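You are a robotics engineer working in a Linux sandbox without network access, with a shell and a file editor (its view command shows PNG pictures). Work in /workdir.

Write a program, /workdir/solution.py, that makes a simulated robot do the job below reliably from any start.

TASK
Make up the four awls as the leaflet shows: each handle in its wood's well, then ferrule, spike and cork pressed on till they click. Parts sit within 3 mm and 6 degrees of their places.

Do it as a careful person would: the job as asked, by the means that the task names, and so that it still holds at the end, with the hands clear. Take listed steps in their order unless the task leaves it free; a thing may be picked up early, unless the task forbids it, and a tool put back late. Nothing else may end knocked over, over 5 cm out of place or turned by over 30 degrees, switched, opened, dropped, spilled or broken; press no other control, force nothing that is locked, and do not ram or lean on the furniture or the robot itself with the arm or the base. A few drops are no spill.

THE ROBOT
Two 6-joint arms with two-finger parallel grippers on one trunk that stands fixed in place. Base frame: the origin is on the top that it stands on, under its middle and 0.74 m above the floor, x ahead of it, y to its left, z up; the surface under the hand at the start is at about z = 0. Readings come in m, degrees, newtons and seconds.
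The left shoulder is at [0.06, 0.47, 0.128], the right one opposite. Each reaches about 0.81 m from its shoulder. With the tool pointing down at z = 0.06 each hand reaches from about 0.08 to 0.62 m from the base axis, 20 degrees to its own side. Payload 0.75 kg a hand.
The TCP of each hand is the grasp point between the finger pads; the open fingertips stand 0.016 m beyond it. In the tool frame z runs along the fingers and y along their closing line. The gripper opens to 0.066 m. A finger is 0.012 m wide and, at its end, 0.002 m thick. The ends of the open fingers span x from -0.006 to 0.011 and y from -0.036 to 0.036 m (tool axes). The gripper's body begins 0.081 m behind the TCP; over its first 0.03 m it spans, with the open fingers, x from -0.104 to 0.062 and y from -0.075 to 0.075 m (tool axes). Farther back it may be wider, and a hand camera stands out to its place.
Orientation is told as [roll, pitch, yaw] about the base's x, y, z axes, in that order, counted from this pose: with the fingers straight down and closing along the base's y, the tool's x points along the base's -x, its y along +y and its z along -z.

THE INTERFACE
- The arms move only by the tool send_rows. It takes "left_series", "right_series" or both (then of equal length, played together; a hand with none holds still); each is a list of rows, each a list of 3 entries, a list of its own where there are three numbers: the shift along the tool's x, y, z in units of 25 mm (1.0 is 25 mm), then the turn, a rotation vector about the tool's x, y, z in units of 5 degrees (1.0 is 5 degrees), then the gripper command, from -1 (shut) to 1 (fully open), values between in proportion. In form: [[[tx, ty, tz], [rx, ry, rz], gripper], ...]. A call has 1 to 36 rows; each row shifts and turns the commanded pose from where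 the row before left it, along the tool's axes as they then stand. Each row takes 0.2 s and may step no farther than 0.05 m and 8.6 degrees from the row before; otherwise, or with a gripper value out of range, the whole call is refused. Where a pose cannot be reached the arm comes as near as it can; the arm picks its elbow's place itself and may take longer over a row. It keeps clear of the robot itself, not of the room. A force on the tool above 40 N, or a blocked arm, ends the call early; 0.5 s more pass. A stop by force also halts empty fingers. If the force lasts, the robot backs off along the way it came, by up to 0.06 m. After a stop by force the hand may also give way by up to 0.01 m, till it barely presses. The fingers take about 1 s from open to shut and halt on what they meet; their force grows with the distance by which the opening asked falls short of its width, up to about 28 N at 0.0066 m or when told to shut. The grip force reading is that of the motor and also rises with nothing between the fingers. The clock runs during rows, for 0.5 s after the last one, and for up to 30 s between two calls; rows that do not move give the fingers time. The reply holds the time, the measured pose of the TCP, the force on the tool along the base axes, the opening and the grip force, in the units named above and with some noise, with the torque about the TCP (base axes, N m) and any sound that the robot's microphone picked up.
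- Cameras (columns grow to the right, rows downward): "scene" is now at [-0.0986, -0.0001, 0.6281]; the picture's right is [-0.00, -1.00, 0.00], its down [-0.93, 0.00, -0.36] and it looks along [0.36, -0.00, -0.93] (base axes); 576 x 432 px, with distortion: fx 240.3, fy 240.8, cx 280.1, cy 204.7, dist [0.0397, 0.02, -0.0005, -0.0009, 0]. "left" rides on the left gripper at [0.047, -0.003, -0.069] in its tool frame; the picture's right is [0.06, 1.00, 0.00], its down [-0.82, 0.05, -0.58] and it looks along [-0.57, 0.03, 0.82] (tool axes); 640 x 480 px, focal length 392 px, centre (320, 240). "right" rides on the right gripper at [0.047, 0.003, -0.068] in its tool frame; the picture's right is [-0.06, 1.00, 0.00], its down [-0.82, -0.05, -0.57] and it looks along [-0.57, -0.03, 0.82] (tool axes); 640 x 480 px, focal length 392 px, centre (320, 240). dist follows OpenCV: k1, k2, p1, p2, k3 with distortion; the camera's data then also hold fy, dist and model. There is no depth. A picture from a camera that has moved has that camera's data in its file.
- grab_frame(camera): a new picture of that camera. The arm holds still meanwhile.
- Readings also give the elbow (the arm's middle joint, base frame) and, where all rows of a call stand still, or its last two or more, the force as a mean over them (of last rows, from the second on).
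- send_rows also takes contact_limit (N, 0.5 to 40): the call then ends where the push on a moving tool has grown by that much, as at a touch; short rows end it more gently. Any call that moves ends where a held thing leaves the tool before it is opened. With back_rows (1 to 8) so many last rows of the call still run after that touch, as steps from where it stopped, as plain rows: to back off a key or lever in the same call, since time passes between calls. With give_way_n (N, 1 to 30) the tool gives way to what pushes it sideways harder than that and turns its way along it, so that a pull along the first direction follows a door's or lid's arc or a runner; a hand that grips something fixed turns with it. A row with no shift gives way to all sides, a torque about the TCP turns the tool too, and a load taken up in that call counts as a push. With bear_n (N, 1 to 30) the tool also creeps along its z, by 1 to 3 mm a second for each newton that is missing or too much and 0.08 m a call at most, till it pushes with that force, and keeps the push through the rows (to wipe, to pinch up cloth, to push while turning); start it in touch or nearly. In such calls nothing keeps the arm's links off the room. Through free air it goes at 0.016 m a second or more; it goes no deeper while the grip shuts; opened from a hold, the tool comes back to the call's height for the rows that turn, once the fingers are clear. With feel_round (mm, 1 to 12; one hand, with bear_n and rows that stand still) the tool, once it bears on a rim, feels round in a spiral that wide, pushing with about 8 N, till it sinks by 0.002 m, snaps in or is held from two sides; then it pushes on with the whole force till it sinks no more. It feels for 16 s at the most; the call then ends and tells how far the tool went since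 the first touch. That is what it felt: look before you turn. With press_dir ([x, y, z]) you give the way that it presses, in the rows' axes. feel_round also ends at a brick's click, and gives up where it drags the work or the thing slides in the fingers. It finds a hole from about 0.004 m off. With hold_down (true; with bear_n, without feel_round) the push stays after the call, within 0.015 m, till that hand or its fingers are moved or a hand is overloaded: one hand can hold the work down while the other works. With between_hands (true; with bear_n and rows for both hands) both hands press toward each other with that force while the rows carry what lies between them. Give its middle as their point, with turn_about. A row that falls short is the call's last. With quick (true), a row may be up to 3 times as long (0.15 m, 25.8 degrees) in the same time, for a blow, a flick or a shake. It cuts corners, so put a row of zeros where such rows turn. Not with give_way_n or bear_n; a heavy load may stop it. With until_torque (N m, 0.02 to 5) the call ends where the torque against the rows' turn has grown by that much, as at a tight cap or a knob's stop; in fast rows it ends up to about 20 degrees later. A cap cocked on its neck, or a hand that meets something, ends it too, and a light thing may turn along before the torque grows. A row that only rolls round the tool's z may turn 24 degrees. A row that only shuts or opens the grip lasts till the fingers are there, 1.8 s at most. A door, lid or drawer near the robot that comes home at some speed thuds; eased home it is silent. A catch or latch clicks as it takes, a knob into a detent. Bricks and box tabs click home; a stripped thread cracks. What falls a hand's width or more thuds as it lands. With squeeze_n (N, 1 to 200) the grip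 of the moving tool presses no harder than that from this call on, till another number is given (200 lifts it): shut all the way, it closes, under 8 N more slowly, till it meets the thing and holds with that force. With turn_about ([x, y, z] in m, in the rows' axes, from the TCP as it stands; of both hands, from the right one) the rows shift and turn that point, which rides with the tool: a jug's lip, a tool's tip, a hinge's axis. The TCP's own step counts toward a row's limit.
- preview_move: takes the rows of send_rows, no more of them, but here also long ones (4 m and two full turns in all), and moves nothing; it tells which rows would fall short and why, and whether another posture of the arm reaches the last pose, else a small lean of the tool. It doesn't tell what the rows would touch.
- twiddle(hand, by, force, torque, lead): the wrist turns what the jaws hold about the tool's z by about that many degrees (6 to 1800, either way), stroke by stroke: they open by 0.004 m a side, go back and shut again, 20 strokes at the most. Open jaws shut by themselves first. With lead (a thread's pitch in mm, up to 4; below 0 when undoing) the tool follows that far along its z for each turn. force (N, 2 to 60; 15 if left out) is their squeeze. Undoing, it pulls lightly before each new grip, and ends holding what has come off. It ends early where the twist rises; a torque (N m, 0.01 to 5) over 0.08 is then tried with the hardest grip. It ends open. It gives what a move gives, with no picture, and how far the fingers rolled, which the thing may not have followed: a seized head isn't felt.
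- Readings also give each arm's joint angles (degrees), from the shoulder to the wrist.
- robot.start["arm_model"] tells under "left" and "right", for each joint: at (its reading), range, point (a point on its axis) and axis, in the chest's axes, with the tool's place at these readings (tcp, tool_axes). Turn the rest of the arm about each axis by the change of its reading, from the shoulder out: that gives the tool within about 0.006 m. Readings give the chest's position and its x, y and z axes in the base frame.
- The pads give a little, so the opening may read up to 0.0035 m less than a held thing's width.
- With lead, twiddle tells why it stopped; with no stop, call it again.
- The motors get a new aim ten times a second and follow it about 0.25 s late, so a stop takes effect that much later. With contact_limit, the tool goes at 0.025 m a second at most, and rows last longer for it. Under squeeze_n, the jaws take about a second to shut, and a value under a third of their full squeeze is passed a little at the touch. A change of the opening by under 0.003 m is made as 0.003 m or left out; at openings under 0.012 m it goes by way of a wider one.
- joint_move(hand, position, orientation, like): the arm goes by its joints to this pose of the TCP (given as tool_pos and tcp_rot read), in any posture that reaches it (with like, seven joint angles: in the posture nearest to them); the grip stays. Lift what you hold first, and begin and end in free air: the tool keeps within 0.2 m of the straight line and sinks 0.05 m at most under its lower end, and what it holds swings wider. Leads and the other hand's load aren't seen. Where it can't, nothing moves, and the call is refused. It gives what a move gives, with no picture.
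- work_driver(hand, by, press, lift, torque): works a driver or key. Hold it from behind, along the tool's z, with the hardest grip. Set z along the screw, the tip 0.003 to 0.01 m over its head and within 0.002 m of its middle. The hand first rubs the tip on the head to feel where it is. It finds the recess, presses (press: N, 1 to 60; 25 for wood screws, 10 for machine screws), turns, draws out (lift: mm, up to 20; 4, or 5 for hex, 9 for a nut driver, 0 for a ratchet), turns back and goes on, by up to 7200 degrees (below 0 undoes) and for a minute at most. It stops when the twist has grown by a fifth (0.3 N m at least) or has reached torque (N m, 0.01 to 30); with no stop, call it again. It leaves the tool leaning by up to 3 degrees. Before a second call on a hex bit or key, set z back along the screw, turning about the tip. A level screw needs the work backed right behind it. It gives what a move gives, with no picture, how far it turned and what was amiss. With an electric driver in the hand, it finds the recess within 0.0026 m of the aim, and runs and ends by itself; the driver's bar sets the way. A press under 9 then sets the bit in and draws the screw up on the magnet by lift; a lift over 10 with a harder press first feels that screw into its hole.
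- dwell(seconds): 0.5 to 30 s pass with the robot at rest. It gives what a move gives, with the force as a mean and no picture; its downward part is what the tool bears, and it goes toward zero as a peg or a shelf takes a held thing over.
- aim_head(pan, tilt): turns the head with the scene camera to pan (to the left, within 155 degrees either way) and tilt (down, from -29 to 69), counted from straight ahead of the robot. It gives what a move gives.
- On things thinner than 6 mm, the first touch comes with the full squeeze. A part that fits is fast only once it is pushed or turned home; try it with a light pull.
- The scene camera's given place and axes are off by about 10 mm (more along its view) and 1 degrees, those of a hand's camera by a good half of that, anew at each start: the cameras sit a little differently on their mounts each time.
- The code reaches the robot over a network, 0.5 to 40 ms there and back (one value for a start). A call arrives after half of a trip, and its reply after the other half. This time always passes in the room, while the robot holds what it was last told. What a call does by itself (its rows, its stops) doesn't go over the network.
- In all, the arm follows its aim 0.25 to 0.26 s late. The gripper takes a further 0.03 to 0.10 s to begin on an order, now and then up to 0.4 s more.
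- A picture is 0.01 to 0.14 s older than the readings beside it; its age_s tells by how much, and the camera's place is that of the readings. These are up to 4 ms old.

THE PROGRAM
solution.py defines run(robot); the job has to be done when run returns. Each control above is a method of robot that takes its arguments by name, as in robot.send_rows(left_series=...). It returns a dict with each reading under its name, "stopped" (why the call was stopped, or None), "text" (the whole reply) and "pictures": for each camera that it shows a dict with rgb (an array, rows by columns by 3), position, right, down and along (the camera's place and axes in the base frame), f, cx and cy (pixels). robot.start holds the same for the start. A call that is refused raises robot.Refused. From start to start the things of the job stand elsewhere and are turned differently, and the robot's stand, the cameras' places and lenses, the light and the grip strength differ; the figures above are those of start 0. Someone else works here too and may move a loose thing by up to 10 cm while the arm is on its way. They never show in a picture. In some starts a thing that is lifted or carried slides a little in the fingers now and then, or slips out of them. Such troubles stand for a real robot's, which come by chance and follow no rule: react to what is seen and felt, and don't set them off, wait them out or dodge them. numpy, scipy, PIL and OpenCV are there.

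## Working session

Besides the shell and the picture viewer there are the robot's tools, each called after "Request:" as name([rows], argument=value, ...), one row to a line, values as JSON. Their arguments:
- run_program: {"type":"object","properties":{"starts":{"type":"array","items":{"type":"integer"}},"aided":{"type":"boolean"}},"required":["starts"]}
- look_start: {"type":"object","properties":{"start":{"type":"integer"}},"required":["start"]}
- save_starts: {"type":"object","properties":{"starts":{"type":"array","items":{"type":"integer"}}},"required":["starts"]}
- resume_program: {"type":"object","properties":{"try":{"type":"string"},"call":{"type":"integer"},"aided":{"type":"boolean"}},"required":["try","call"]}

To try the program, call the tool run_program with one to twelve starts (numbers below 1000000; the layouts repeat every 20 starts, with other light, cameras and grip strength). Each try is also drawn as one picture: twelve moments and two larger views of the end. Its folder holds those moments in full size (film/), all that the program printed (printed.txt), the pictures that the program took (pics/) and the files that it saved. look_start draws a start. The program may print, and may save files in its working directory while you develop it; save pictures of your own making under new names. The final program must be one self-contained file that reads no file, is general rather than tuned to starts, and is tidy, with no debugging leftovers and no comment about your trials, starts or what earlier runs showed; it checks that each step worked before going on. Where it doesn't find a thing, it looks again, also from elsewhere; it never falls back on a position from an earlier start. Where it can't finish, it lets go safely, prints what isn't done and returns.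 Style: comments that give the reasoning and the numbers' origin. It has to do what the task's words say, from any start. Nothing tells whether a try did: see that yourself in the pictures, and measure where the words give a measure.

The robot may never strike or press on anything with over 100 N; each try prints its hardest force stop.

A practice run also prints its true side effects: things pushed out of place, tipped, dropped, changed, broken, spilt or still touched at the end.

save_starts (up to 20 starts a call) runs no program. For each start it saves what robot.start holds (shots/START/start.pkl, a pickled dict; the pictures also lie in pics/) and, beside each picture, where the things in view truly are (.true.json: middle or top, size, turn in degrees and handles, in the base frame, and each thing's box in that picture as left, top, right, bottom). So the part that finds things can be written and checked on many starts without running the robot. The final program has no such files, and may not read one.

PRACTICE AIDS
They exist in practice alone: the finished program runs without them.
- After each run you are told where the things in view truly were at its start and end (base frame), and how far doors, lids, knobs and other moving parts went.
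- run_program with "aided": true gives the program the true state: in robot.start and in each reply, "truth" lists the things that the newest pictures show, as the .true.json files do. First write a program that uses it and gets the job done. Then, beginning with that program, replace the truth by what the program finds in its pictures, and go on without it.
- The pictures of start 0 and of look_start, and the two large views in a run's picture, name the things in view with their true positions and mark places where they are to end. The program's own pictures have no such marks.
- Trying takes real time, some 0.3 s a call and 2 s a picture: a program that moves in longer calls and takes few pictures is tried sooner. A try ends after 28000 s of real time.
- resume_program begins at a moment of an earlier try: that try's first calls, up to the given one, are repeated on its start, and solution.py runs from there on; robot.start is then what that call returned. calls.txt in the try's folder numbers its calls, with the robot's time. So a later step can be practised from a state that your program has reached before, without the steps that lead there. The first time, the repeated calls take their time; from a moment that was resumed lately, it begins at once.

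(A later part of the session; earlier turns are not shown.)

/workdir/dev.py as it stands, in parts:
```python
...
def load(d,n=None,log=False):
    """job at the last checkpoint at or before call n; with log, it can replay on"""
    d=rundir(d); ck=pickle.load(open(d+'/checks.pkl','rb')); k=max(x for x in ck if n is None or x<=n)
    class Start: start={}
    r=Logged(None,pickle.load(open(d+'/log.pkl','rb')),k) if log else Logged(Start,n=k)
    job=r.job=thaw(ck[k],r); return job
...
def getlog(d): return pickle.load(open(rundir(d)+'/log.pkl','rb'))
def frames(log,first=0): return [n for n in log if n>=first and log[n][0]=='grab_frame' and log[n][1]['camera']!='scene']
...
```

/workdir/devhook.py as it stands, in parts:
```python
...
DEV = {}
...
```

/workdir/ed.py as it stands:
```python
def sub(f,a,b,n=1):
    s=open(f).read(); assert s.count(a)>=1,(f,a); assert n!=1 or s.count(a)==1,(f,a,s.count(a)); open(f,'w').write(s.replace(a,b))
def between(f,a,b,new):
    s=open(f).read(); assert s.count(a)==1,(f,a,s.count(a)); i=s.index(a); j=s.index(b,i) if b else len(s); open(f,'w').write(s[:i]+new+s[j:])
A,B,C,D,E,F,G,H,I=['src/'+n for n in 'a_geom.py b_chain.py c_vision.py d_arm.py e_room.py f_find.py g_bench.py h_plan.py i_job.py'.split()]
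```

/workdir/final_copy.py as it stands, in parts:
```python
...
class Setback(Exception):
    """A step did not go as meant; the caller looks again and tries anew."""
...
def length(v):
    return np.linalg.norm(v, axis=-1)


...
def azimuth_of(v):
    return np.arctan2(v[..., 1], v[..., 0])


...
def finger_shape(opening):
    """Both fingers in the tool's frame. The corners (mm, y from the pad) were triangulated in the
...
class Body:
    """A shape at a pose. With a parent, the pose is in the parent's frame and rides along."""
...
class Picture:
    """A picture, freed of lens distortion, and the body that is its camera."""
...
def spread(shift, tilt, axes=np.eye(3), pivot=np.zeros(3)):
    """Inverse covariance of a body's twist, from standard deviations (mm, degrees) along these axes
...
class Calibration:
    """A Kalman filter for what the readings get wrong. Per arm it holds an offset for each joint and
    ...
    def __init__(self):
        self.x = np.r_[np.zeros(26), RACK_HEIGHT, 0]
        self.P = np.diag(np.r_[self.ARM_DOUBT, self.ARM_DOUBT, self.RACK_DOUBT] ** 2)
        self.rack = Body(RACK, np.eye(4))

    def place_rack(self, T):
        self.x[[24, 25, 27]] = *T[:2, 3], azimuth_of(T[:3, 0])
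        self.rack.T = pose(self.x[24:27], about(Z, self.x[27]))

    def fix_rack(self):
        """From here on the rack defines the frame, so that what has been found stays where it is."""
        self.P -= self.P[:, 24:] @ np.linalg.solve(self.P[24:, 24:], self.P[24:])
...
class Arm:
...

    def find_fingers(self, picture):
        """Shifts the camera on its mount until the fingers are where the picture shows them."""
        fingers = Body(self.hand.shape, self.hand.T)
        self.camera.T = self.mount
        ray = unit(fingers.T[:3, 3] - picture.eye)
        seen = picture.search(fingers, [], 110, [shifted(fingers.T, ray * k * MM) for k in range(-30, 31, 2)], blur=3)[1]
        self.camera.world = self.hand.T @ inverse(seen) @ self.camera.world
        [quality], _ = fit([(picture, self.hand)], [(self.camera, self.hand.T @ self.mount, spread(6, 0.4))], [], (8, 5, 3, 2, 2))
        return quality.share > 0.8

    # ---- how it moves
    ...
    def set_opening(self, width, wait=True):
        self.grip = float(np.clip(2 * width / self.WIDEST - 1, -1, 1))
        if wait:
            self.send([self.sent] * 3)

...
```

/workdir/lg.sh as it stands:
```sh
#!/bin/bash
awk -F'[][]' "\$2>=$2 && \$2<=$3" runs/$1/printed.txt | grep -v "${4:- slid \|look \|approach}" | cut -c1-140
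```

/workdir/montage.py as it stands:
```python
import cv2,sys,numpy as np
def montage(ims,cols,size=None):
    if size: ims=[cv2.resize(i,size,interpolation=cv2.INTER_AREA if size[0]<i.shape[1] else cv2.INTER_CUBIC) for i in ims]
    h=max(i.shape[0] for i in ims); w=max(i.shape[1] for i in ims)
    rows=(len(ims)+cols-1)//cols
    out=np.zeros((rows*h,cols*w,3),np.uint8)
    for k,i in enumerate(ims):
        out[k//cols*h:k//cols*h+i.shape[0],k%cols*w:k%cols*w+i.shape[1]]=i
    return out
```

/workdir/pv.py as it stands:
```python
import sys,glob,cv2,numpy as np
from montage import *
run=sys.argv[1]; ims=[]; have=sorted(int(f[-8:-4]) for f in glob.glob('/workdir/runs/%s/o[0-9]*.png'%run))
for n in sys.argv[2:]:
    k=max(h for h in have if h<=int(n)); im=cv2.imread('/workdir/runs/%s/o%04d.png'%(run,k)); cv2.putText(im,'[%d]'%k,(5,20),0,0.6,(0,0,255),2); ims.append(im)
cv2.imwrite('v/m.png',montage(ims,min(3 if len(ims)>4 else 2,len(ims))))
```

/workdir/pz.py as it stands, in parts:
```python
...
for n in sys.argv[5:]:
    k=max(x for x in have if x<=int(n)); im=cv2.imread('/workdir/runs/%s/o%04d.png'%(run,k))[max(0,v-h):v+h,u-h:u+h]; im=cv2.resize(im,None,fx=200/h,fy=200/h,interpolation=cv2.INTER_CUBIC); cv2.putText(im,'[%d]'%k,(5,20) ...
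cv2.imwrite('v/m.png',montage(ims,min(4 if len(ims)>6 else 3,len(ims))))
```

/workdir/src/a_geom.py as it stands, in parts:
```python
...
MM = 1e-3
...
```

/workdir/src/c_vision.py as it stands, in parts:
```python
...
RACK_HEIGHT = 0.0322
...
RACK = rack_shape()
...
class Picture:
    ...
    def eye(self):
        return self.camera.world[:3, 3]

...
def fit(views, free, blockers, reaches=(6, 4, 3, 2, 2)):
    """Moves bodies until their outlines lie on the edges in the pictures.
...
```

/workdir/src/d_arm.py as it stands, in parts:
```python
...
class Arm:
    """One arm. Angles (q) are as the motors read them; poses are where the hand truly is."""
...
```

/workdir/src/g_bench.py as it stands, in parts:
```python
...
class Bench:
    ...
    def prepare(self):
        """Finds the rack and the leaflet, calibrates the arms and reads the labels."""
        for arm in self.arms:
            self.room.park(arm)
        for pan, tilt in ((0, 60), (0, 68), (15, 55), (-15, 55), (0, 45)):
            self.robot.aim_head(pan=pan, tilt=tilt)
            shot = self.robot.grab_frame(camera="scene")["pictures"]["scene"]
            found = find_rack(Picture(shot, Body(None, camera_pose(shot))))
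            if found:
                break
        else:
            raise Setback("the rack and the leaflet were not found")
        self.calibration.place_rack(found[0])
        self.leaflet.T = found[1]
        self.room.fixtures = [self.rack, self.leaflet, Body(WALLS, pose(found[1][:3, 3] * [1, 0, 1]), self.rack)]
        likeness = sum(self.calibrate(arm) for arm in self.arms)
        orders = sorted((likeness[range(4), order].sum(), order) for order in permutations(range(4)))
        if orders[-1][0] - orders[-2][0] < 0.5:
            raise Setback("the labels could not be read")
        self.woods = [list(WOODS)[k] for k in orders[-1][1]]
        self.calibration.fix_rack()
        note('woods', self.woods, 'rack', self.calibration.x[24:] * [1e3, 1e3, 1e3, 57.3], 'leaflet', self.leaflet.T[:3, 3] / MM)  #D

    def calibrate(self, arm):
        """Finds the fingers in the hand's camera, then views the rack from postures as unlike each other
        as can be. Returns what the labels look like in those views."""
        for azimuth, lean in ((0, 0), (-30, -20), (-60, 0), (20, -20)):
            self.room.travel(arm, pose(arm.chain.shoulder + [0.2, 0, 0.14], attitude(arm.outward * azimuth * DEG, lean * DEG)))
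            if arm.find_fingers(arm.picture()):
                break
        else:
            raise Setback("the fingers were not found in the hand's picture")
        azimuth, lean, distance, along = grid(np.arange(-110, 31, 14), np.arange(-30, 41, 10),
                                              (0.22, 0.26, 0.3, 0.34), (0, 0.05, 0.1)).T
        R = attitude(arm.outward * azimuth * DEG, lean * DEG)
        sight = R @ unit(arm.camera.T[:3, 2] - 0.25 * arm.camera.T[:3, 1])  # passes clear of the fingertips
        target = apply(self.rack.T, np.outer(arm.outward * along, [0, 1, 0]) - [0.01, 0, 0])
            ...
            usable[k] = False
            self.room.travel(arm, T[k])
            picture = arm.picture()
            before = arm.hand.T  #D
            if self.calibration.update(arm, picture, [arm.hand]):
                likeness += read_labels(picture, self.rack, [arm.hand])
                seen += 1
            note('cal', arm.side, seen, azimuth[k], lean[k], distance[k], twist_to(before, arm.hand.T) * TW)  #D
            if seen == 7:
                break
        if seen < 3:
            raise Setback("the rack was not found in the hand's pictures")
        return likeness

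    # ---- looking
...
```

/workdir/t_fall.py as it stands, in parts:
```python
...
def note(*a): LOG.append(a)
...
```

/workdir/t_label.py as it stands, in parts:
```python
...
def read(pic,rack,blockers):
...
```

View /workdir/v/m.png

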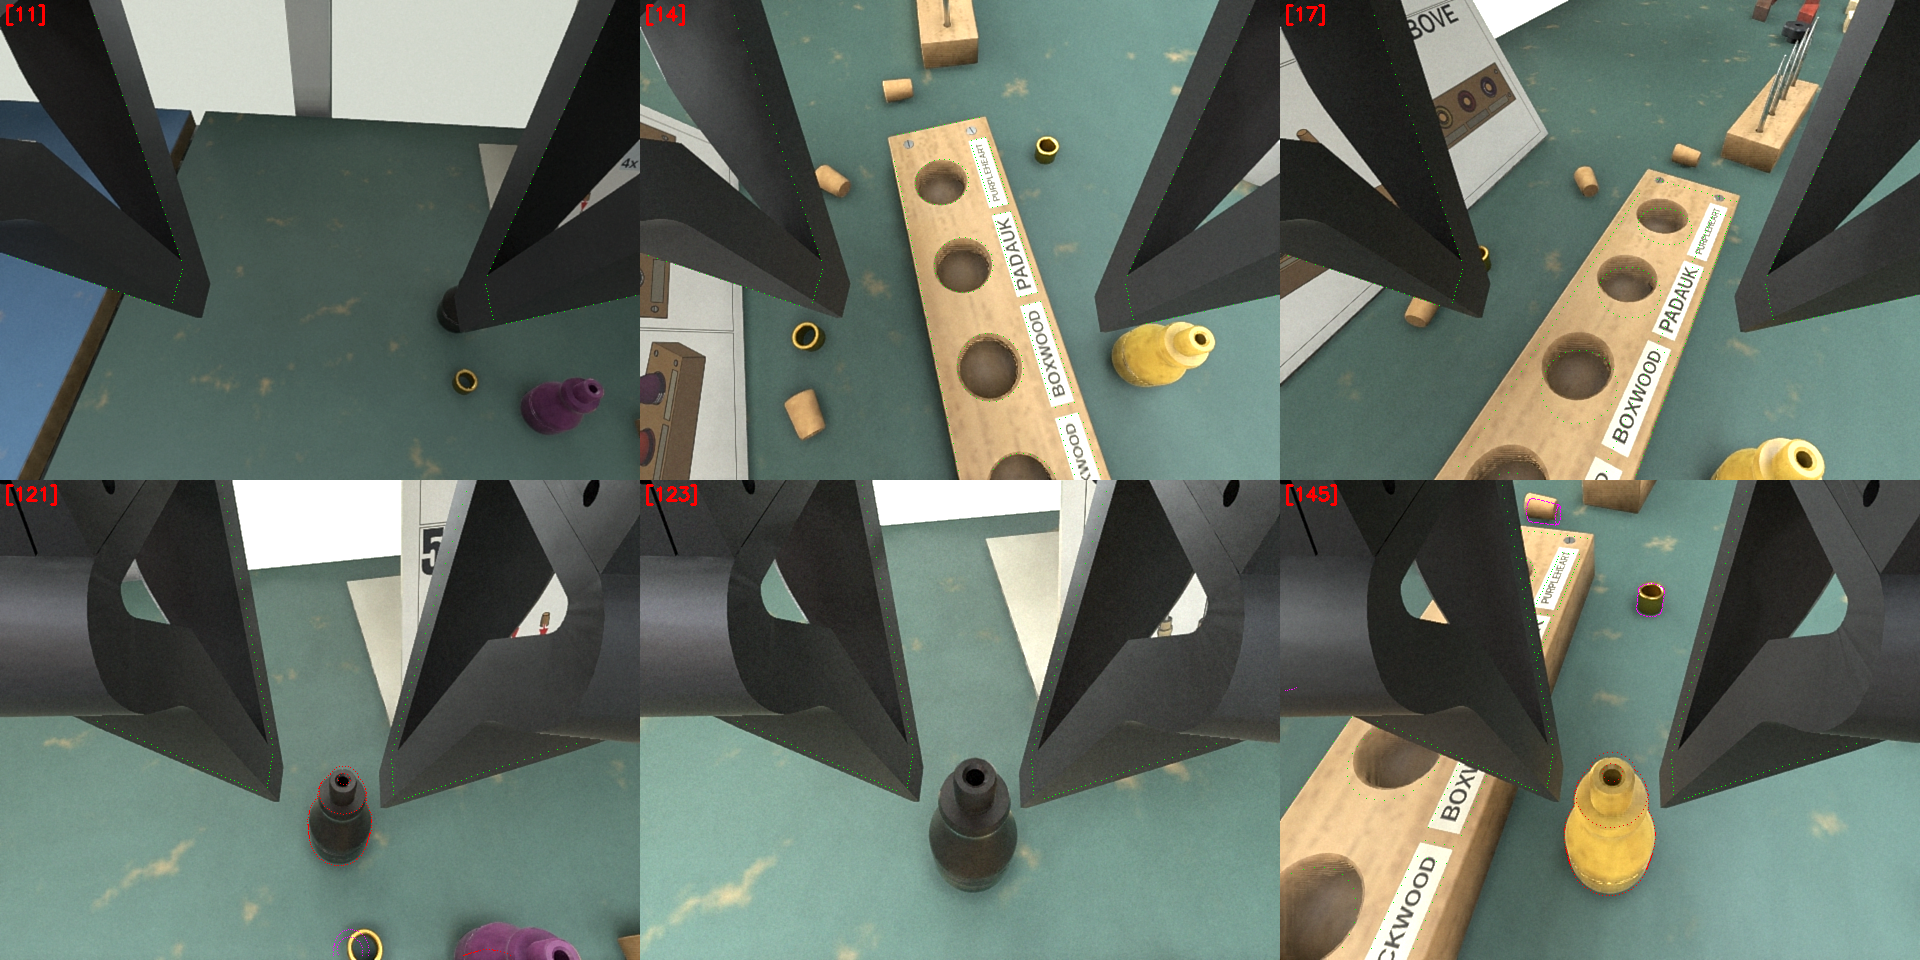

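```bash
cd /workdir && grep -n "^def \|^class \|    def " src/c_vision.py && sed -n '/^def finger_shape/,/^$/p' src/c_vision.py && sed -n '/^class Picture/,$p' src/c_vision.py
```

```text
5:def segment(a, b, count, lo=0.05, hi=0.95):
11:def circle(centre, radius, count):
16:class Convex:
19:    def __init__(self, corners):
23:    def distance(self, points):
27:    def hides(self, eye, points):
35:class Turned:
39:    def __init__(self, profile, trust):
61:    def lowest(self, T):
65:    def outline(self, eye):
94:    def hides(self, eye, points):
112:class Compound:
115:    def __init__(self, solids):
118:    def hides(self, eye, points):
122:class Edged(Compound):
128:    def __init__(self, edges, solids):
133:    def outline(self, eye):
137:def box_corners(lo, hi):
141:def rectangle(lo, hi, z, spacing):
155:def rack_shape():
164:def finger_shape(opening):
173:        def place(p):
212:class Body:
215:    def __init__(self, shape, T, parent=None):
220:    def world(self):
224:    def world(self, T):
227:    def rides_on(self, other):
230:    def hides(self, eye, points):
235:def camera_pose(shot):
239:class Picture:
242:    def __init__(self, shot, camera):
254:    def eye(self):
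257:    def project(self, points):
262:    def rays(self, pixels):
266:    def on_level(self, pixels, z):
270:    def inside(self, pixels, border=4):
273:    def sample(self, pixels, image=None):
278:    def silhouette(self, shape, T, corner, size):
286:    def outline(self, body, blockers):
303:    def edges(self, pixels, normals, steps, reach):
321:    def gradients(self, blur):
325:    def search(self, body, blockers, reach, variants=(None,), blur=1.5):
356:def carry(offset):
363:def spread(shift, tilt, axes=np.eye(3), pivot=np.zeros(3)):
376:def fit(views, free, blockers, reaches=(6, 4, 3, 2, 2)):
def finger_shape(opening):
    """Both fingers in the tool's frame. The corners (mm, y from the pad) were triangulated in the
    hand cameras' pictures: the fingers meet at their tips and spread behind them."""
    near, far, outer = (9.0, 0.04, 16.1), (-0.9, -0.11, 15.8), (9.0, 1.57, 16.1)
    far_back, outer_back = (-18.1, 4.74, -31.0), (15.8, 16.5, -18.0)
    tip = [near, far, outer, (-0.9, 1.6, 15.8), (-25, 6.7, -50), (-25, 28, -50), (22.2, 6.7, -50), (22.2, 30.5, -50)]
    root = box_corners((-27, 8, -81), (24, 45, -42))
    edges, solids = [], []
    for side in (1, -1):
        def place(p):
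            return ((np.array(p) + [-1.0, 0, 0.4]) * MM + [0, opening / 2, 0]) * [1, side, 1]
        for a, b, count, lo, hi in ((near, far, 10, 0.1, 0.9), (far, far_back, 30, 0.03, 1), (outer_back, outer, 30, 0, 0.97)):
            points, along = segment(place(a), place(b), count, lo, hi)
            edges.append(((points, along * side), (1, 1, 1)))
        solids += [Convex(place(tip)), Convex(place(root))]
    return Edged(edges, solids)

class Picture:
    """A picture, freed of lens distortion, and the body that is its camera."""

    def __init__(self, shot, camera):
        self.camera, self.f = camera, shot["f"]
        self.centre = np.array([shot["cx"], shot["cy"]]) - 0.5  # pixel middles have whole numbers
        rgb = np.ascontiguousarray(shot["rgb"])
        if "dist" in shot:
            lens, plain = (np.array([[self.f, 0, self.centre[0]], [0, fy, self.centre[1]], [0, 0, 1]])
                           for fy in (shot["fy"], self.f))
            rgb = cv2.undistort(rgb, lens, np.asarray(shot["dist"], float), None, plain)
        self.rgb = rgb.astype(np.float32)
        self.size = np.array(rgb.shape[1::-1])

    @property
    def eye(self):
        return self.camera.world[:3, 3]

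    def project(self, points):
        """Pixels and depths of points in the world."""
        x = apply(inverse(self.camera.world), points)
        return x[..., :2] / np.maximum(x[..., 2:], 1e-3) * self.f + self.centre, x[..., 2]

    def rays(self, pixels):
        xy = (np.asarray(pixels, float) - self.centre) / self.f
        return np.concatenate([xy, np.ones_like(xy[..., :1])], -1) @ self.camera.world[:3, :3].T

    def on_level(self, pixels, z):
        rays = self.rays(pixels)
        return self.eye + rays * (z - self.eye[2]) / rays[..., 2:]

    def inside(self, pixels, border=4):
        return ((pixels > border) & (pixels < self.size - 1 - border)).all(-1)

    def sample(self, pixels, image=None):
        pixels = pixels.astype(np.float32)
        return cv2.remap(self.rgb if image is None else image, pixels[..., 0], pixels[..., 1],
                         cv2.INTER_LINEAR, borderMode=cv2.BORDER_REPLICATE)

    def silhouette(self, shape, T, corner, size):
        """A mask of the shape at this pose, in a window of the picture."""
        mask = np.zeros(size[::-1], np.uint8)
        for piece in shape.pieces:
            pixels = np.round((self.project(apply(T, piece))[0] - corner) * 16).astype(np.int32)
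            cv2.fillConvexPoly(mask, cv2.convexHull(pixels), 1, shift=4)
        return mask

    def outline(self, body, blockers):
        """The body's edge points in view: world places, pixels, normals in the picture, the pixels
        that each moves along its normal for a shift in the world, and the colour steps."""
        T = body.world
        points, normals, steps = body.shape.outline(apply(inverse(T), self.eye))
        points, normals = apply(T, points), normals @ T[:3, :3].T
        pixels, depth = self.project(points)
        keep = self.inside(pixels) & (depth > 0.02)
        for other in blockers:
            if other is not body and keep.any():
                # An edge within 2 pixels of something nearer is as good as hidden.
                aside = normals[keep] * (2 * depth[keep, None] / self.f)
                keep[keep] = ~(other.hides(self.eye, points[keep] + aside) | other.hides(self.eye, points[keep] - aside))
        flat = (normals @ self.camera.world[:3, :3])[:, :2]
        gain = normals * (self.f / (np.maximum(depth, 1e-3) * (np.linalg.norm(flat, axis=1) + 1e-9)))[:, None]
        return points[keep], pixels[keep], unit(flat)[keep], gain[keep], steps[keep]

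    def edges(self, pixels, normals, steps, reach):
        """How far along each normal the edge lies, and its contrast against the local brightness."""
        s = np.arange(-2 * round(reach) - 5, 2 * round(reach) + 6) / 2
        line = pixels[:, None] + s[:, None] * normals[:, None]
        along = np.c_[-normals[:, 1], normals[:, 0]][:, None]
        cut = sum(self.sample(line + k * along) for k in (-1, 0, 1)) / 3
        slope = 2 * gaussian_filter1d(cut, 1.4, axis=1, order=1)
        known = steps.any(1)[:, None]
        rise = np.where(known, np.einsum("nkc,nc->nk", slope, steps), np.linalg.norm(slope, axis=2))
        contrast = rise / (gaussian_filter1d(cut.mean(2), 4, axis=1) + 20)
        peak = (rise[:, 4:-4] >= rise[:, 3:-5]) & (rise[:, 4:-4] > rise[:, 5:-3])
        # Beyond a clear contrast, nearness counts for more than strength.
        merit = np.where(peak, np.tanh(contrast[:, 4:-4] / 0.12), 0) * np.exp(-0.5 * (s[4:-4] / (0.8 * reach)) ** 2)
        k, i = merit.argmax(1) + 4, np.arange(len(pixels))
        a, b, c = rise[i, k - 1], rise[i, k], rise[i, k + 1]
        offset = s[k] + 0.5 * np.clip(0.5 * (a - c) / np.minimum(a - 2 * b + c, -1e-6), -1, 1)
        return offset, np.where(merit.max(1) > 0, contrast[i, k], 0)

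    def gradients(self, blur):
        smooth = np.log(cv2.GaussianBlur(self.rgb, (0, 0), blur) + 20)
        return np.stack([cv2.Sobel(smooth, cv2.CV_32F, *d) / 8 for d in ((1, 0), (0, 1))], 2) * blur

    def search(self, body, blockers, reach, variants=(None,), blur=1.5):
        """Slides the body's outline over the picture, for each of some poses of it. Returns the
        best score (0 to 1) and the world pose that goes with it."""
        field, kept, best = self.gradients(blur), body.T, (-1.0, body.world)
        stride = max(1, int(blur))
        grid = np.arange(-(int(reach) // stride), int(reach) // stride + 1) * stride
        shifts = np.stack(np.meshgrid(grid, grid), -1).reshape(-1, 2)
        for variant in variants:
            if variant is not None:
                body.world = variant
            points, pixels, normals, _, steps = self.outline(body, blockers)
            if len(points) >= 12:
                pick = np.linspace(0, len(points) - 1, min(len(points), 120)).astype(int)
                at = np.clip(np.round(pixels[pick]).astype(int) + shifts[:, None], 0, self.size - 1)
                slope = field[at[..., 1], at[..., 0]]
                nx, ny = normals[pick].T[:, :, None].astype(np.float32)
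                across = slope[..., 0, :] * nx + slope[..., 1, :] * ny
                if steps.any():
                    rise = (across * steps[pick].astype(np.float32)).sum(2)
                else:
                    lengthwise = slope[..., 1, :] * nx - slope[..., 0, :] * ny
                    rise = np.linalg.norm(across, axis=2) - np.linalg.norm(lengthwise, axis=2)
                score = np.tanh(rise / 0.08).mean(1) * (1 - 0.15 * (shifts ** 2).sum(1) / (reach ** 2 + 1))
                if score.max() > best[0]:
                    middle, depth = self.project(points.mean(0))
                    moved = (self.rays(middle + shifts[score.argmax()]) - self.rays(middle)) * depth
                    best = score.max(), shifted(body.world, moved)
            body.T = kept
        return best


def carry(offset):
    """Turns a twist about one point into the same motion about a point that lies offset from it."""
    A = np.eye(6)
    A[:3, 3:] = np.cross(np.eye(3), offset).T
    return A


def spread(shift, tilt, axes=np.eye(3), pivot=np.zeros(3)):
    """Inverse covariance of a body's twist, from standard deviations (mm, degrees) along these axes
    that hold for a pivot, given as an offset from the body's origin."""
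    info = np.zeros((6, 6))
    info[:3, :3] = axes @ np.diag(1 / (np.broadcast_to(shift, 3) * MM) ** 2) @ axes.T
    info[3:, 3:] = axes @ np.diag(1 / (np.broadcast_to(tilt, 3) * DEG) ** 2) @ axes.T
    return carry(pivot).T @ info @ carry(pivot)


# Of an outline's points in view: the share that lie on an edge, their number, and how exactly they lie there (0 to 1).
Quality = namedtuple("Quality", "share count closeness")


def fit(views, free, blockers, reaches=(6, 4, 3, 2, 2)):
    """Moves bodies until their outlines lie on the edges in the pictures.

    views: (picture, body) pairs. free: (body, expected world pose, inverse covariance) for each
    body that may move, hands included. Returns the quality of each view, and the covariance of all the twists."""
    bodies = [body for body, _, _ in free]
    expected = [T if body.parent is None else inverse(body.parent.world) @ T for body, T, _ in free]
    size = 6 * len(free)
    swell = np.zeros(len(views))  # blur and gloss make an outline look a little fat or thin
    for reach in reaches:
        prior = np.diag(np.r_[np.zeros(size), np.full(len(views), 1 / 0.3 ** 2)])
        pull = np.r_[np.zeros(size), -swell]
        for k, (body, _, info) in enumerate(free):
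            prior[6 * k:6 * k + 6, 6 * k:6 * k + 6] = info
            goal = expected[k] if body.parent is None else body.parent.world @ expected[k]
            pull[6 * k:6 * k + 6] = twist_to(body.world, goal)
        rows, misses, weights, quality = [np.zeros((0, len(pull)))], [[]], [[]], []
        for v, (picture, body) in enumerate(views):
            points, pixels, normals, gain, steps = picture.outline(body, blockers)
            if len(points) < 6:
                quality.append(Quality(0.0, 0, 0.0))
                continue
            miss, contrast = picture.edges(pixels + swell[v] * normals, normals, steps, reach)
            J = np.zeros((len(points), len(pull)))
            J[:, size + v] = 1
            for k, mover in enumerate(bodies):
                sign = int(body.rides_on(mover)) - int(picture.camera.rides_on(mover))
                if sign:
                    J[:, 6 * k:6 * k + 6] = sign * np.c_[gain, np.cross(points - mover.world[:3, 3], gain)]
            found = (contrast > 0.025) & (np.abs(miss) < 1.0)
            quality.append(Quality(found.mean(), len(found), (found * np.exp(-(miss / 0.7) ** 2)).mean()))
            rows.append(J)
            misses.append(miss)
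            # Neighbouring points err alike, so a view counts as a limited number of 0.35 pixel each.
            weights.append(np.clip((contrast - 0.015) / 0.05, 0, 1) * min(1, body.shape.trust / len(points)) / 0.35 ** 2)
        J, miss, weight = np.vstack(rows), np.concatenate(misses), np.concatenate(weights)
        step = np.zeros(len(pull))
        for width in reach * np.array([1.0, 0.6, 0.4, 0.25, 0.25]):
            w = weight / (1 + ((miss - J @ step) / width) ** 2) ** 2
            normal = prior + J.T @ (J * w[:, None])
            step = np.linalg.solve(normal, prior @ pull + J.T @ (w * miss))
        moved = [nudged(body.world, step[6 * k:6 * k + 6]) for k, body in enumerate(bodies)]
        moved = [T if body.parent is None else inverse(body.parent.world) @ T for body, T in zip(bodies, moved)]
        for body, T in zip(bodies, moved):
            body.T = T
        swell += step[size:]
    return quality, np.linalg.inv(normal)[:size, :size]
```

```bash
cd /workdir && for d in runs/04[12567]_start*; do echo -n "$(grep -c 'cal left' $d/printed.txt)/$(grep -c 'cal right' $d/printed.txt) "; done; echo; cat > /tmp/q5.py <<'E'
from dev import *
data=[]
for d in sorted(glob.glob('/workdir/runs/0[34][0-9]_start*')):
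    try: log=getlog(d)
    except Exception: continue
    if 0 not in log or 'arm_model' not in log[0][2]: continue
    st=log[0][2]
    for side in ('left','right'):
        fr=[n for n in frames(log) if log[n][1]['camera']==side]
        def op(n): return log[max(k for k in log if k<n and 'left_opening' in log[k][2])][2][side+'_opening']
        if not fr or fr[0]>70: continue
        narrow=[n for n in fr if 0.0165<op(n)<0.031 and abs(op(n)-0.0158)>0.001]
        if len(narrow)<6: continue
        pick=fr[:4]+[narrow[0],narrow[2],narrow[4]]
        small={k:v for k,v in st.items() if k!='truth'}; small['pictures']={s:{k:v for k,v in p.items() if k!='rgb'} for s,p in st['pictures'].items()}
        data.append((d[-12:],side,small,[(op(n),log[n][2]['pictures'][side]) for n in pick]))
pickle.dump(data,open('/workdir/fingerpics.pkl','wb')); print(len(data))
E
./py /tmp/q5.py
```

```text
7/7 7/7 7/7 7/7 7/7 7/7 7/7 7/7 7/7 7/7 7/7 7/7 7/7 7/7 7/7 7/7 7/7 7/7 7/7 7/7 7/7 7/7 7/7 7/7 7/7 7/7 7/7 7/7 7/7 8/7 7/7 7/7 7/7 7/7 7/7 7/7 7/7 7/7 7/7 7/7 7/7 7/7 7/7 7/7 7/7 7/7 14/7 7/7 7/7 7/7 
172
```

```bash
cd /workdir && cat > /tmp/q6.py <<'E'
from dev import *
data=pickle.load(open('fingerpics.pkl','rb'))
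def mk(entry):
    name,side,st,pics=entry
    class R: start=st
    arm=Arm(R,side,Calibration()); out=[]
    for o,s in pics:
        s=dict(s); s['rgb']=cv2.imdecode(np.frombuffer(s['rgb'],'u1'),1) if isinstance(s['rgb'],bytes) else s['rgb']
        out.append((Picture(s,arm.camera),Body(finger_shape(o),np.eye(4),arm.hand)))
    return arm,out
def old(arm,v):
    arm.hand.shape=v[1].shape; arm.find_fingers(v[0]); return arm.camera.T
def q(views): return fit(views,[],[],(2,))[0]
if __name__=='__main__':
  for e in data[int(sys.argv[1])::2]:
    arm,views=mk(e); res=[]
    for v in views[:4]:
        T=old(arm,v); qs=q([v]+views[4:5]); res.append((T,qs))
    ref=max(res,key=lambda r:r[1][1].closeness)[0]
    arm.camera.T=ref; qs,_=fit([views[0],views[4]],[(arm.camera,arm.hand.T@arm.mount,spread(6,0.4))],[],(3,2,2))
    print(e[0],e[1][0],'mount',(ref-arm.mount)[:3,3]/MM,'err',np.array([length((T-ref)[:3,3])/MM for T,_ in res]),'share',np.array([r[1][0].share for r in res]),'narrow',np.array([r[1][1].share for r in res]),'joint',(arm.camera.T-res[0][0])[:3,3]/MM,flush=True)
E
(./py /tmp/q6.py 0 > /tmp/o0.txt 2>&1 &  ./py /tmp/q6.py 1 > /tmp/o1.txt 2>&1; wait); cat > /tmp/q7.py <<'E'
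import re,numpy as np
rows=[]
for l in open('/tmp/o0.txt').readlines()+open('/tmp/o1.txt').readlines():
    v=[np.array(x.split(),float) for x in re.findall(r'\[([^\]]*)\]',l)]
    if len(v)<5: print(l[:200]); continue
    rows.append(np.concatenate(v))
    if v[1].max()>1.2 or v[2].min()<0.8 or v[3].min()<0.7: print(l.strip()[:200])
r=np.array(rows); np.set_printoptions(precision=2,suppress=True,linewidth=200)
print(len(r)); print(r.mean(0)); print(r.std(0)); print(r.min(0)); print(r.max(0))
E
python /tmp/q7.py | tail -50
```

```text
/035_start16 l mount [-2.06  3.27 -9.05] err [0.00 0.04 3.25 0.05] share [0.95 0.99 0.47 0.97] narrow [1.00 1.00 0.42 1.00] joint [ 0.02  0.06 -0.08]
/039_start16 l mount [-2.07  3.26 -9.06] err [0.00 0.04 1.36 0.07] share [0.96 0.99 0.58 0.99] narrow [0.99 0.99 0.50 0.99] joint [ 0.02  0.08 -0.07]
/041_start51 r mount [-3.35 -2.80  0.16] err [ 0.13 12.84  0.00  0.07] share [0.95 0.82 0.97 0.96] narrow [0.96 0.04 0.96 0.96] joint [ 0.02 -0.14  0.11]
/045_start72 r mount [-5.62  3.52  2.53] err [ 0.00 11.23  0.09  0.08] share [0.98 0.82 0.99 0.99] narrow [0.93 0.09 0.91 0.91] joint [-0.00 -0.11  0.12]
/046_start90 r mount [-1.33  0.89  4.35] err [0.00 3.02 0.17 0.11] share [0.98 0.72 0.99 1.00] narrow [0.96 0.03 0.96 0.96] joint [-0.00 -0.11  0.00]
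/046_start96 r mount [-9.37 -1.08 20.18] err [0.02 0.00 4.75 0.10] share [0.97 0.96 0.63 1.00] narrow [0.95 0.95 0.10 0.95] joint [-0.01 -0.24 -0.06]
/046_start97 r mount [ 1.00  4.57 -9.83] err [ 0.10 10.81  0.00  0.10] share [1.00 0.83 0.95 0.99] narrow [0.99 0.04 0.99 0.99] joint [-0.01 -0.01 -0.20]
/035_start10 r mount [-2.98 -2.30  4.72] err [ 0.03 12.78  0.09  0.00] share [1.00 0.81 1.00 0.98] narrow [1.00 0.10 0.99 1.00] joint [ 0.01 -0.10  0.02]
/036_start10 r mount [-2.99 -2.30  4.72] err [ 0.03 12.79  0.08  0.00] share [1.00 0.81 0.99 1.00] narrow [1.00 0.12 1.00 1.00] joint [ 0.01 -0.10  0.02]
s/037_start7 r mount [-10.63  -2.87  -4.67] err [ 0.00  0.05  0.03 13.06] share [1.00 0.99 0.99 0.84] narrow [0.99 0.99 0.99 0.09] joint [-0.01 -0.08 -0.02]
/047_start84 l mount [ 0.28  1.83 -9.73] err [21.04  0.00  0.09  0.07] share [0.86 0.99 0.97 1.00] narrow [0.19 1.00 1.00 1.00] joint [  6.44   0.04 -20.07]
/047_start87 r mount [ 1.37 -0.12 -2.49] err [ 0.00  0.11  0.14 12.57] share [0.93 0.99 0.98 0.87] narrow [0.65 0.64 0.64 0.17] joint [-0.05 -0.18  0.06]
172
[-0.43 -0.08  0.36  0.18  0.43  0.16  0.21  0.97  0.97  0.97  0.98  0.96  0.93  0.95  0.96  0.04 -0.   -0.14]
[4.73 3.43 5.8  1.6  2.04 0.44 1.37 0.03 0.04 0.06 0.03 0.07 0.17 0.1  0.1  0.49 0.17 1.53]
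[-14.75  -9.83 -12.62   0.     0.     0.     0.     0.86   0.72   0.47   0.84   0.19   0.03   0.1    0.09  -0.06  -0.38 -20.07]
[10.4   8.65 20.18 21.04 12.84  4.75 13.06  1.    1.    1.    1.    1.    1.    1.    1.    6.44  0.31  0.28]
```

```bash
cd /workdir && cat > /tmp/q8.py <<'E'
from ed import *
sub(D,'''    def find_fingers(self, picture):
        """Shifts the camera on its mount until the fingers are where the picture shows them."""
        fingers = Body(self.hand.shape, self.hand.T)
        self.camera.T = self.mount
''','''    def find_fingers(self):
        """Shifts the camera on its mount until the fingers are where its pictures show them. At one opening
        the edges of their shading can pass for their outline, so they have to fit at two."""
        views = []
        for width in (0.02, self.WIDEST):
            self.set_opening(width)
            picture = self.picture()
            views.append((picture, Body(self.hand.shape, np.eye(4), self.hand)))
        fingers = Body(self.hand.shape, self.hand.T)
        self.camera.T = self.mount
''')
sub(D,'''        [quality], _ = fit([(picture, self.hand)], [(self.camera, self.hand.T @ self.mount, spread(6, 0.4))], [], (8, 5, 3, 2, 2))
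        return quality.share > 0.8
''','''        (narrow, wide), _ = fit(views, [(self.camera, self.hand.T @ self.mount, spread(6, 0.4))], [], (8, 5, 3, 2, 2))
        note('fingers', narrow.share, wide.share, (self.camera.T - self.mount)[:3, 3] / MM)  #D
        return narrow.share > 0.6 and wide.share > 0.8
''')
sub(D,'''        self.x = np.r_[np.zeros(26), RACK_HEIGHT, 0]
        self.P = np.diag(np.r_[self.ARM_DOUBT, self.ARM_DOUBT, self.RACK_DOUBT] ** 2)
        self.rack = Body(RACK, np.eye(4))

    def place_rack(self, T):
        self.x[[24, 25, 27]] = *T[:2, 3], azimuth_of(T[:3, 0])
''','''        self.rack = Body(RACK, np.eye(4))
        self.begin(self.rack.T)

    def begin(self, T):
        """Starts afresh from a rough pose of the rack."""
        self.x = np.r_[np.zeros(24), T[:2, 3], RACK_HEIGHT, azimuth_of(T[:3, 0])]
        self.P = np.diag(np.r_[self.ARM_DOUBT, self.ARM_DOUBT, self.RACK_DOUBT] ** 2)
''')
sub(G,"self.calibration.place_rack(found[0])","self.calibration.begin(found[0])")
sub(G,"if arm.find_fingers(arm.picture()):","if arm.find_fingers():")
sub(G,'''            if seen == 7:
                break
        if seen < 3:
            raise Setback("the rack was not found in the hand's pictures")
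        return likeness
''','''            if seen == 7:
                return likeness
        raise Setback("the hand's views of the rack did not agree")
''')
E
./py /tmp/q8.py; cat > /tmp/q9.py <<'E'
from dev import *
sys.argv=['x','0']; exec(open('/tmp/q6.py').read().split("if __name__")[0])
bad=0
for e in data:
    arm,views=mk(e); res=[]
    if e[0][-11:] not in ('035_start16','041_start51','045_start72','046_start90','046_start96','046_start97','035_start10','/037_start7','047_start84','047_start87','046_start99','042_start52'): continue
    for v in views[:4]:
        seq=[views[4],v]
        def so(w): arm.hand.shape=seq[0][1].shape
        arm.set_opening=so; arm.picture=lambda: seq.pop(0)[0]
        DEV['robot']=None
        import io,contextlib
        with contextlib.redirect_stdout(io.StringIO()): ok=arm.find_fingers()
        res.append((ok,arm.camera.T[:3,3]/MM))
    ref=np.median([r[1] for r in res],0)
    print(e[0],e[1],[(bool(ok),round(float(length(p-ref)),1)) for ok,p in res])
E
./py /tmp/q9.py | grep -v "^$" | head -30;  X=" slid \|look \|approach\|vacancy.* 0\.[0-6]\|vacancy.* 0$\|costs\|line up\|trim\|felt\|base\|held"; ./lg.sh 047_start81 608 700 "$X" | head -40; ./py pv.py 047_start81 669 680 700 720
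```

```text
/035_start10 left [(True, 0.0), (True, 0.0), (True, 0.1), (True, 0.1)]
/035_start10 right [(True, 0.0), (False, 13.5), (True, 0.0), (True, 0.0)]
/035_start16 left [(True, 0.0), (True, 0.0), (True, 0.0), (True, 0.0)]
/035_start16 right [(True, 0.0), (True, 0.1), (True, 0.1), (True, 0.0)]
s/037_start7 left [(True, 0.0), (True, 0.1), (True, 0.0), (True, 0.1)]
s/037_start7 right [(True, 0.0), (True, 0.0), (True, 0.0), (False, 7.9)]
/041_start51 left [(True, 0.0), (True, 0.0), (True, 0.0), (True, 0.1)]
/041_start51 right [(True, 0.1), (False, 11.9), (True, 0.0), (True, 0.0)]
/042_start52 left [(True, 0.1), (True, 0.1), (True, 0.0), (True, 0.0)]
/042_start52 right [(True, 0.0), (True, 0.0), (True, 0.1), (True, 0.0)]
/045_start72 left [(True, 0.1), (True, 0.0), (True, 0.1), (True, 0.0)]
/045_start72 right [(True, 0.0), (False, 12.2), (True, 0.1), (True, 0.0)]
/046_start90 left [(True, 0.0), (True, 0.0), (True, 0.0), (True, 0.0)]
/046_start90 right [(True, 0.0), (False, 0.0), (True, 0.0), (True, 0.0)]
/046_start96 left [(True, 0.0), (True, 0.0), (True, 0.0), (True, 0.0)]
/046_start96 right [(True, 0.0), (True, 0.0), (True, 0.0), (True, 0.0)]
/046_start97 left [(True, 0.0), (True, 0.0), (True, 0.0), (True, 0.0)]
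/046_start97 right [(True, 0.0), (False, 7.4), (True, 0.0), (True, 0.0)]
/046_start99 left [(True, 0.0), (True, 0.0), (True, 0.2), (True, 0.0)]
/046_start99 right [(True, 0.1), (True, 0.0), (True, 0.0), (True, 0.0)]
/047_start84 left [(False, 21.5), (True, 0.0), (True, 0.1), (True, 0.0)]
/047_start87 left [(True, 0.0), (True, 0.0), (True, 0.0), (True, 0.0)]
/047_start87 right [(True, 0.1), (True, 0.1), (True, 0.1), (False, 12.6)]
[610] DROPPED spike [ 501.6 -196.0  115.0]
[613] SETBACK dropped on purpose
[615] forget spike [ 501.6 -197.0  155.1]
[620] vacancy spike [ 511.7 -184.5   54.6] 0.94
[620] plan spike [ 501.2 -145.4   55.1] right 1.13 20 to [365.4  61.4]
[620] TRUTH unmodelled steel spike [ 502.0 -202.0   74.0] 2
[623] see spike 0.86
[625] see spike 0.94
[629] grip spike 3.80
[632] stop True [365.4  61.4  66.1] [ 0.0 -0.0  1.0] 0.84 q [59.0 53.5 37.1  1.6 70.8 -0.5]
[640] dipped 0 0.00 [ 0.2 -0.1 -8.8] [4.8, 7.7, 2.1]
[641] dipped seen [ 0.5  0.1 -9.4] 4.00
[642] lowered [0.1 0.5 5.2] [4.3, 6.8, 1.3]
[649] see spike 0.84
[649] press plan left 0.33 5.00
[649] press plan right 0.56 25.00
[653] block [ 517.7 -204.0   13.2] 15.13 [  0.9   0.8   1.0 130.0   1.0]
[653] see spike 0.96
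[655] see spike 0.95
[659] grip spike 1.80
[660] press 3 [-0.3  1.0 -0.4] [-2.1, 1.5, 7.6] 0.00 False
[661] !! None snap
[661] press 6 [-0.5  0.5 -1.5] [3.7, -4.3, 15.7] 0.00 True
[665] see spike 0.92
[665] plan spike [ 512.3 -184.6   53.2] right 0.66 10 to [366.0  -2.7]
[669] block [ 518.2 -203.0   13.2] 15.01 [  0.9   0.8   1.0 100.0   1.0]
[669] see spike 0.14
[669] forget spike [ 513.1 -184.0   53.9]
[669] SETBACK the spike was not seen
[678] vacancy spike [ 520.0 -223.9   53.6] 1.00
[678] plan spike [ 520.0 -223.9   53.6] right 0.32 10 to [366.0  -2.7]
[681] block [ 517.8 -202.9   13.2] 15.14 [  0.9   1.0   1.0 130.0   1.0]
[681] see spike 0.12
[681] forget spike [ 520.1 -224.1   53.6]
[681] SETBACK the spike was not seen
[687] vacancy spike [ 514.1 -185.0   54.4] 0.90
[687] plan spike [ 514.1 -185.0   54.4] right 1.15 10 to [366.0  -2.7]
[690] see spike 0.14
[690] forget spike [ 513.3 -184.2   53.7]
[690] SETBACK the spike was not seen
```

View /workdir/v/m.png

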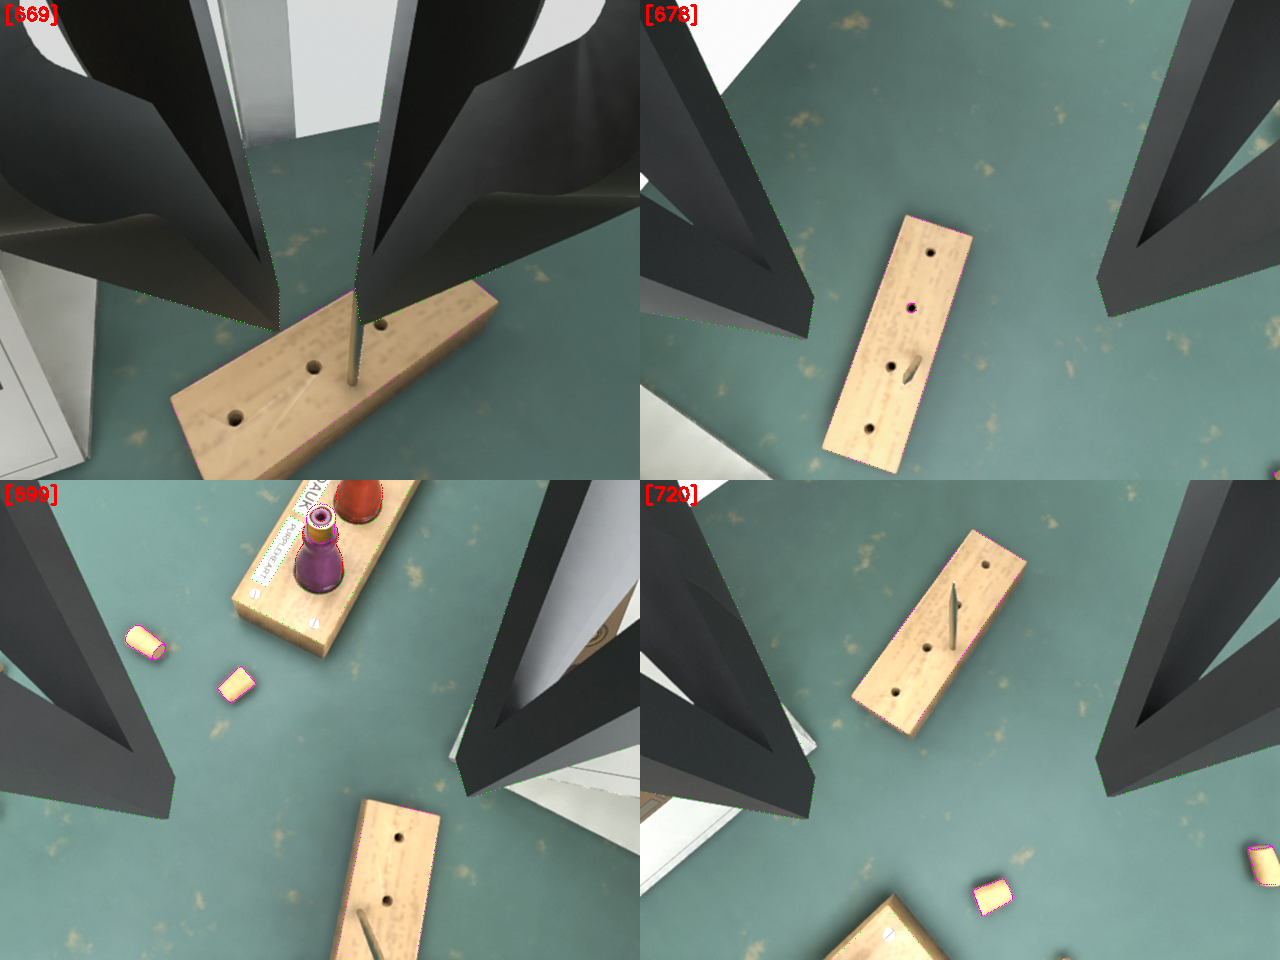

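```bash
cd /workdir && X=" slid \|look \|approach\|vacancy.* 0\.[0-6]\|vacancy.* 0$\|costs\|line up\|trim\|felt\|base\|held\|press\|dipped\|lowered"; echo 82; ./lg.sh 047_start82 130 150 "$X" | head; grep "cork" runs/047_start82/printed.txt | grep "new\|TRUTH\|forget" | head; echo 83; ./lg.sh 047_start83 126 290 "$X\|see handle 0.9\|stop\|grip" | head -50; echo 85; ./lg.sh 047_start85 470 560 "$X" | head -40; grep "TRUTH.*cork" runs/047_start85/printed.txt; grep woods runs/047_start8[25]/printed.txt | cut -c60-
```

```text
82
[130] stop True [214.4  22.0  10.1] [0.0 0.0 1.0] 0.00 q [-71.1  37.9  66.2   0.6  75.1  -1.0]
[132] !! None thud
[132] DROPPED handle [247.9  50.6 161.0]
[135] SETBACK dropped on purpose
[136] forget handle [248.5  50.5 199.5]
[141] forget cork [315.7   8.0   8.1]
[141] new handle BOXWOOD [294.0 -81.6  14.6] -10.00 [  0.7   1.0   1.0 203.0   0.9]
[141] plan handle [91.1 11.9 42.7] left 1.48 -30 to [214.5 -42.0]
[141] TRUTH unmodelled cork guard [355.0  11.0   8.0] 93
[144] see handle 0.99
[60] new cork None [ 298.7 -166.7    8.1] -3.00 [  0.9   1.0   1.0 110.0   0.9]
[60] new cork None [ 234.3 -191.2    8.1] -3.00 [  0.9   1.0   0.9 108.0   0.8]
[64] new cork None [316.3   7.8   8.1] -3.00 [  1.0   1.0   1.0 110.0   1.0]
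[68] new cork None [ 214.3 -412.7    8.1] -3.00 [ 1.0  0.9  0.8 87.0  0.7]
[141] forget cork [315.7   8.0   8.1]
[141] TRUTH unmodelled cork guard [355.0  11.0   8.0] 93
[203] new cork None [350.3  11.5   8.1] -3.00 [ 0.9  0.7  1.0 91.0  0.9]
[802] forget cork [ 211.3 -193.1   97.0]
[807] new cork None [ 277.1 -167.6    8.1] -3.00 [  1.0   1.0   0.9 134.0   0.9]
83
[128] DROPPED handle [261.1   4.9 125.3]
[131] SETBACK dropped on purpose
[132] forget handle [261.1   5.0 169.0]
[137] TRUTH unmodelled purpleheart handle [276.0 -26.0  49.0] 79
[147] new handle PURPLEHEART [273.8 -31.3  46.8] -10.00 [  0.9   1.0   0.8 199.0   0.6]
[147] plan handle [253.7 301.1  42.7] left 0.00 0 to [267.7 183.4]
[151] see handle 0.83
[153] see handle 0.82
[176] see handle 0.89
[176] plan handle [363.5 340.5  42.7] left 0.04 5 to [266.9 119.4]
[204] plan handle [273.8 -31.3  46.8] right 6.59 -60 to [265.2  -8.6]
[208] see handle 0.48
[208] forget handle [273.1 -17.6  46.8]
[208] SETBACK the handle was not seen
[217] new handle PURPLEHEART [273.8 -31.0  46.8] -10.00 [  0.9   1.0   0.7 196.0   0.6]
[217] plan handle [273.8 -31.0  46.8] right 8.75 -60 to [265.2  -8.6]
[220] see handle 0.37
[220] forget handle [277.7 -17.3  46.8]
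[220] SETBACK the handle was not seen
[229] new handle PURPLEHEART [273.8 -30.9  46.8] -10.00 [  0.9   1.0   0.7 197.0   0.5]
[229] plan handle [273.8 -30.9  46.8] right 8.94 65 to [265.2  -8.6]
[233] see handle 0.42
[233] forget handle [272.6 -33.6  46.8]
[233] SETBACK the handle was not seen
[239] new handle PURPLEHEART [273.9 -31.3  46.8] -10.00 [  0.9   1.0   0.7 198.0   0.6]
[239] plan handle [273.9 -31.3  46.8] right 10.60 -95 to [265.2  -8.6]
[242] see handle 0.47
[242] forget handle [274.9 -36.9  46.8]
[242] SETBACK the handle was not seen
[268] new handle PURPLEHEART [274.5 -29.1  46.8] -10.00 [  0.9   0.8   0.7 143.0   0.6]
[268] plan handle [274.5 -29.1  46.8] right 10.97 95 to [265.2  -8.6]
[271] see handle 0.61
[273] see handle 0.51
[277] SETBACK the fingers missed the handle
[280] plan handle [273.2 -29.7  46.8] right 11.53 -60 to [265.2  -8.6]
[284] see handle 0.46
[284] forget handle [274.1 -32.1  46.8]
[284] SETBACK the handle was not seen
85
[473] see ferrule 0.95
[473] plan cork [492.2 -87.9   8.1] right 7.51 110 to [376.3  84.1]
[476] see cork 0.98
[478] see cork 0.97
[480] grip cork 15.20
[483] stop False [209.4 -49.1   8.8] [ 0.3  1.0 -0.1] 6.56 q [72.0 32.5 93.0 -0.7 39.1 -5.6]
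[485] DROPPED cork [400.3 -57.6 133.2]
[487] SETBACK dropped on purpose
[489] forget cork [400.0 -57.4 133.1]
[494] new ferrule None [516.9 -45.6   8.4] 0.00 [ 0.9  0.7  0.6 79.0  0.5]
[494] TRUTH unmodelled cork guard [513.0 -42.0   8.0] 91
[501] forget ferrule [516.9 -45.6   8.4]
[501] new cork None [524.3 -44.7   8.1] -3.00 [  0.8   0.7   0.9 106.0   0.7]
[501] plan cork [524.3 -44.7   8.1] right 8.03 -65 to [376.5  19.9]
[505] forget cork [524.0 -45.8   6.9]
[505] new ferrule None [519.5 -48.0   8.4] 0.00 [ 0.9  0.8  0.6 77.0  0.5]
[505] SETBACK the cork was gone
[512] forget ferrule [519.5 -48.0   8.4]
[512] new cork None [523.2 -44.4   8.1] -3.00 [  0.9   0.7   0.8 106.0   0.8]
[512] plan cork [523.2 -44.4   8.1] right 9.59 -65 to [376.5  19.9]
[516] forget cork [523.7 -46.1   8.1]
[516] new ferrule None [520.8 -47.4   7.0] 90.00 [ 1.0  0.8  0.7 83.0  0.6]
[516] SETBACK the cork was gone
[494] TRUTH unmodelled cork guard [513.0 -42.0   8.0] 91
[776] TRUTH unmodelled cork guard [ 232.0 -152.0    8.0] 91
OOD', 'PADAUK', 'PURPLEHEART'] rack [214.5 -10.0  32.3   0.1] leaflet [146.8  26.3 -32.2]
OOD', 'PADAUK', 'PURPLEHEART'] rack [377.6 -12.5  32.3   0.2] leaflet [170.6   9.1 -32.2]
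```

```bash
cd /workdir && cat > /tmp/m1.py <<'E'
import cv2,glob
from montage import *
ims=[]
for run,n in (('047_start82',203),('047_start83',217),('047_start83',273),('047_start85',501),('047_start85',505),('047_start85',516)):
    im=cv2.imread('runs/%s/o%04d.png'%(run,n)); cv2.putText(im,'%s [%d]'%(run[-2:],n),(5,20),0,0.6,(0,0,255),2); ims.append(im)
cv2.imwrite('v/m.png',montage(ims,3))
E
./py /tmp/m1.py
```

```text
(no output)
```

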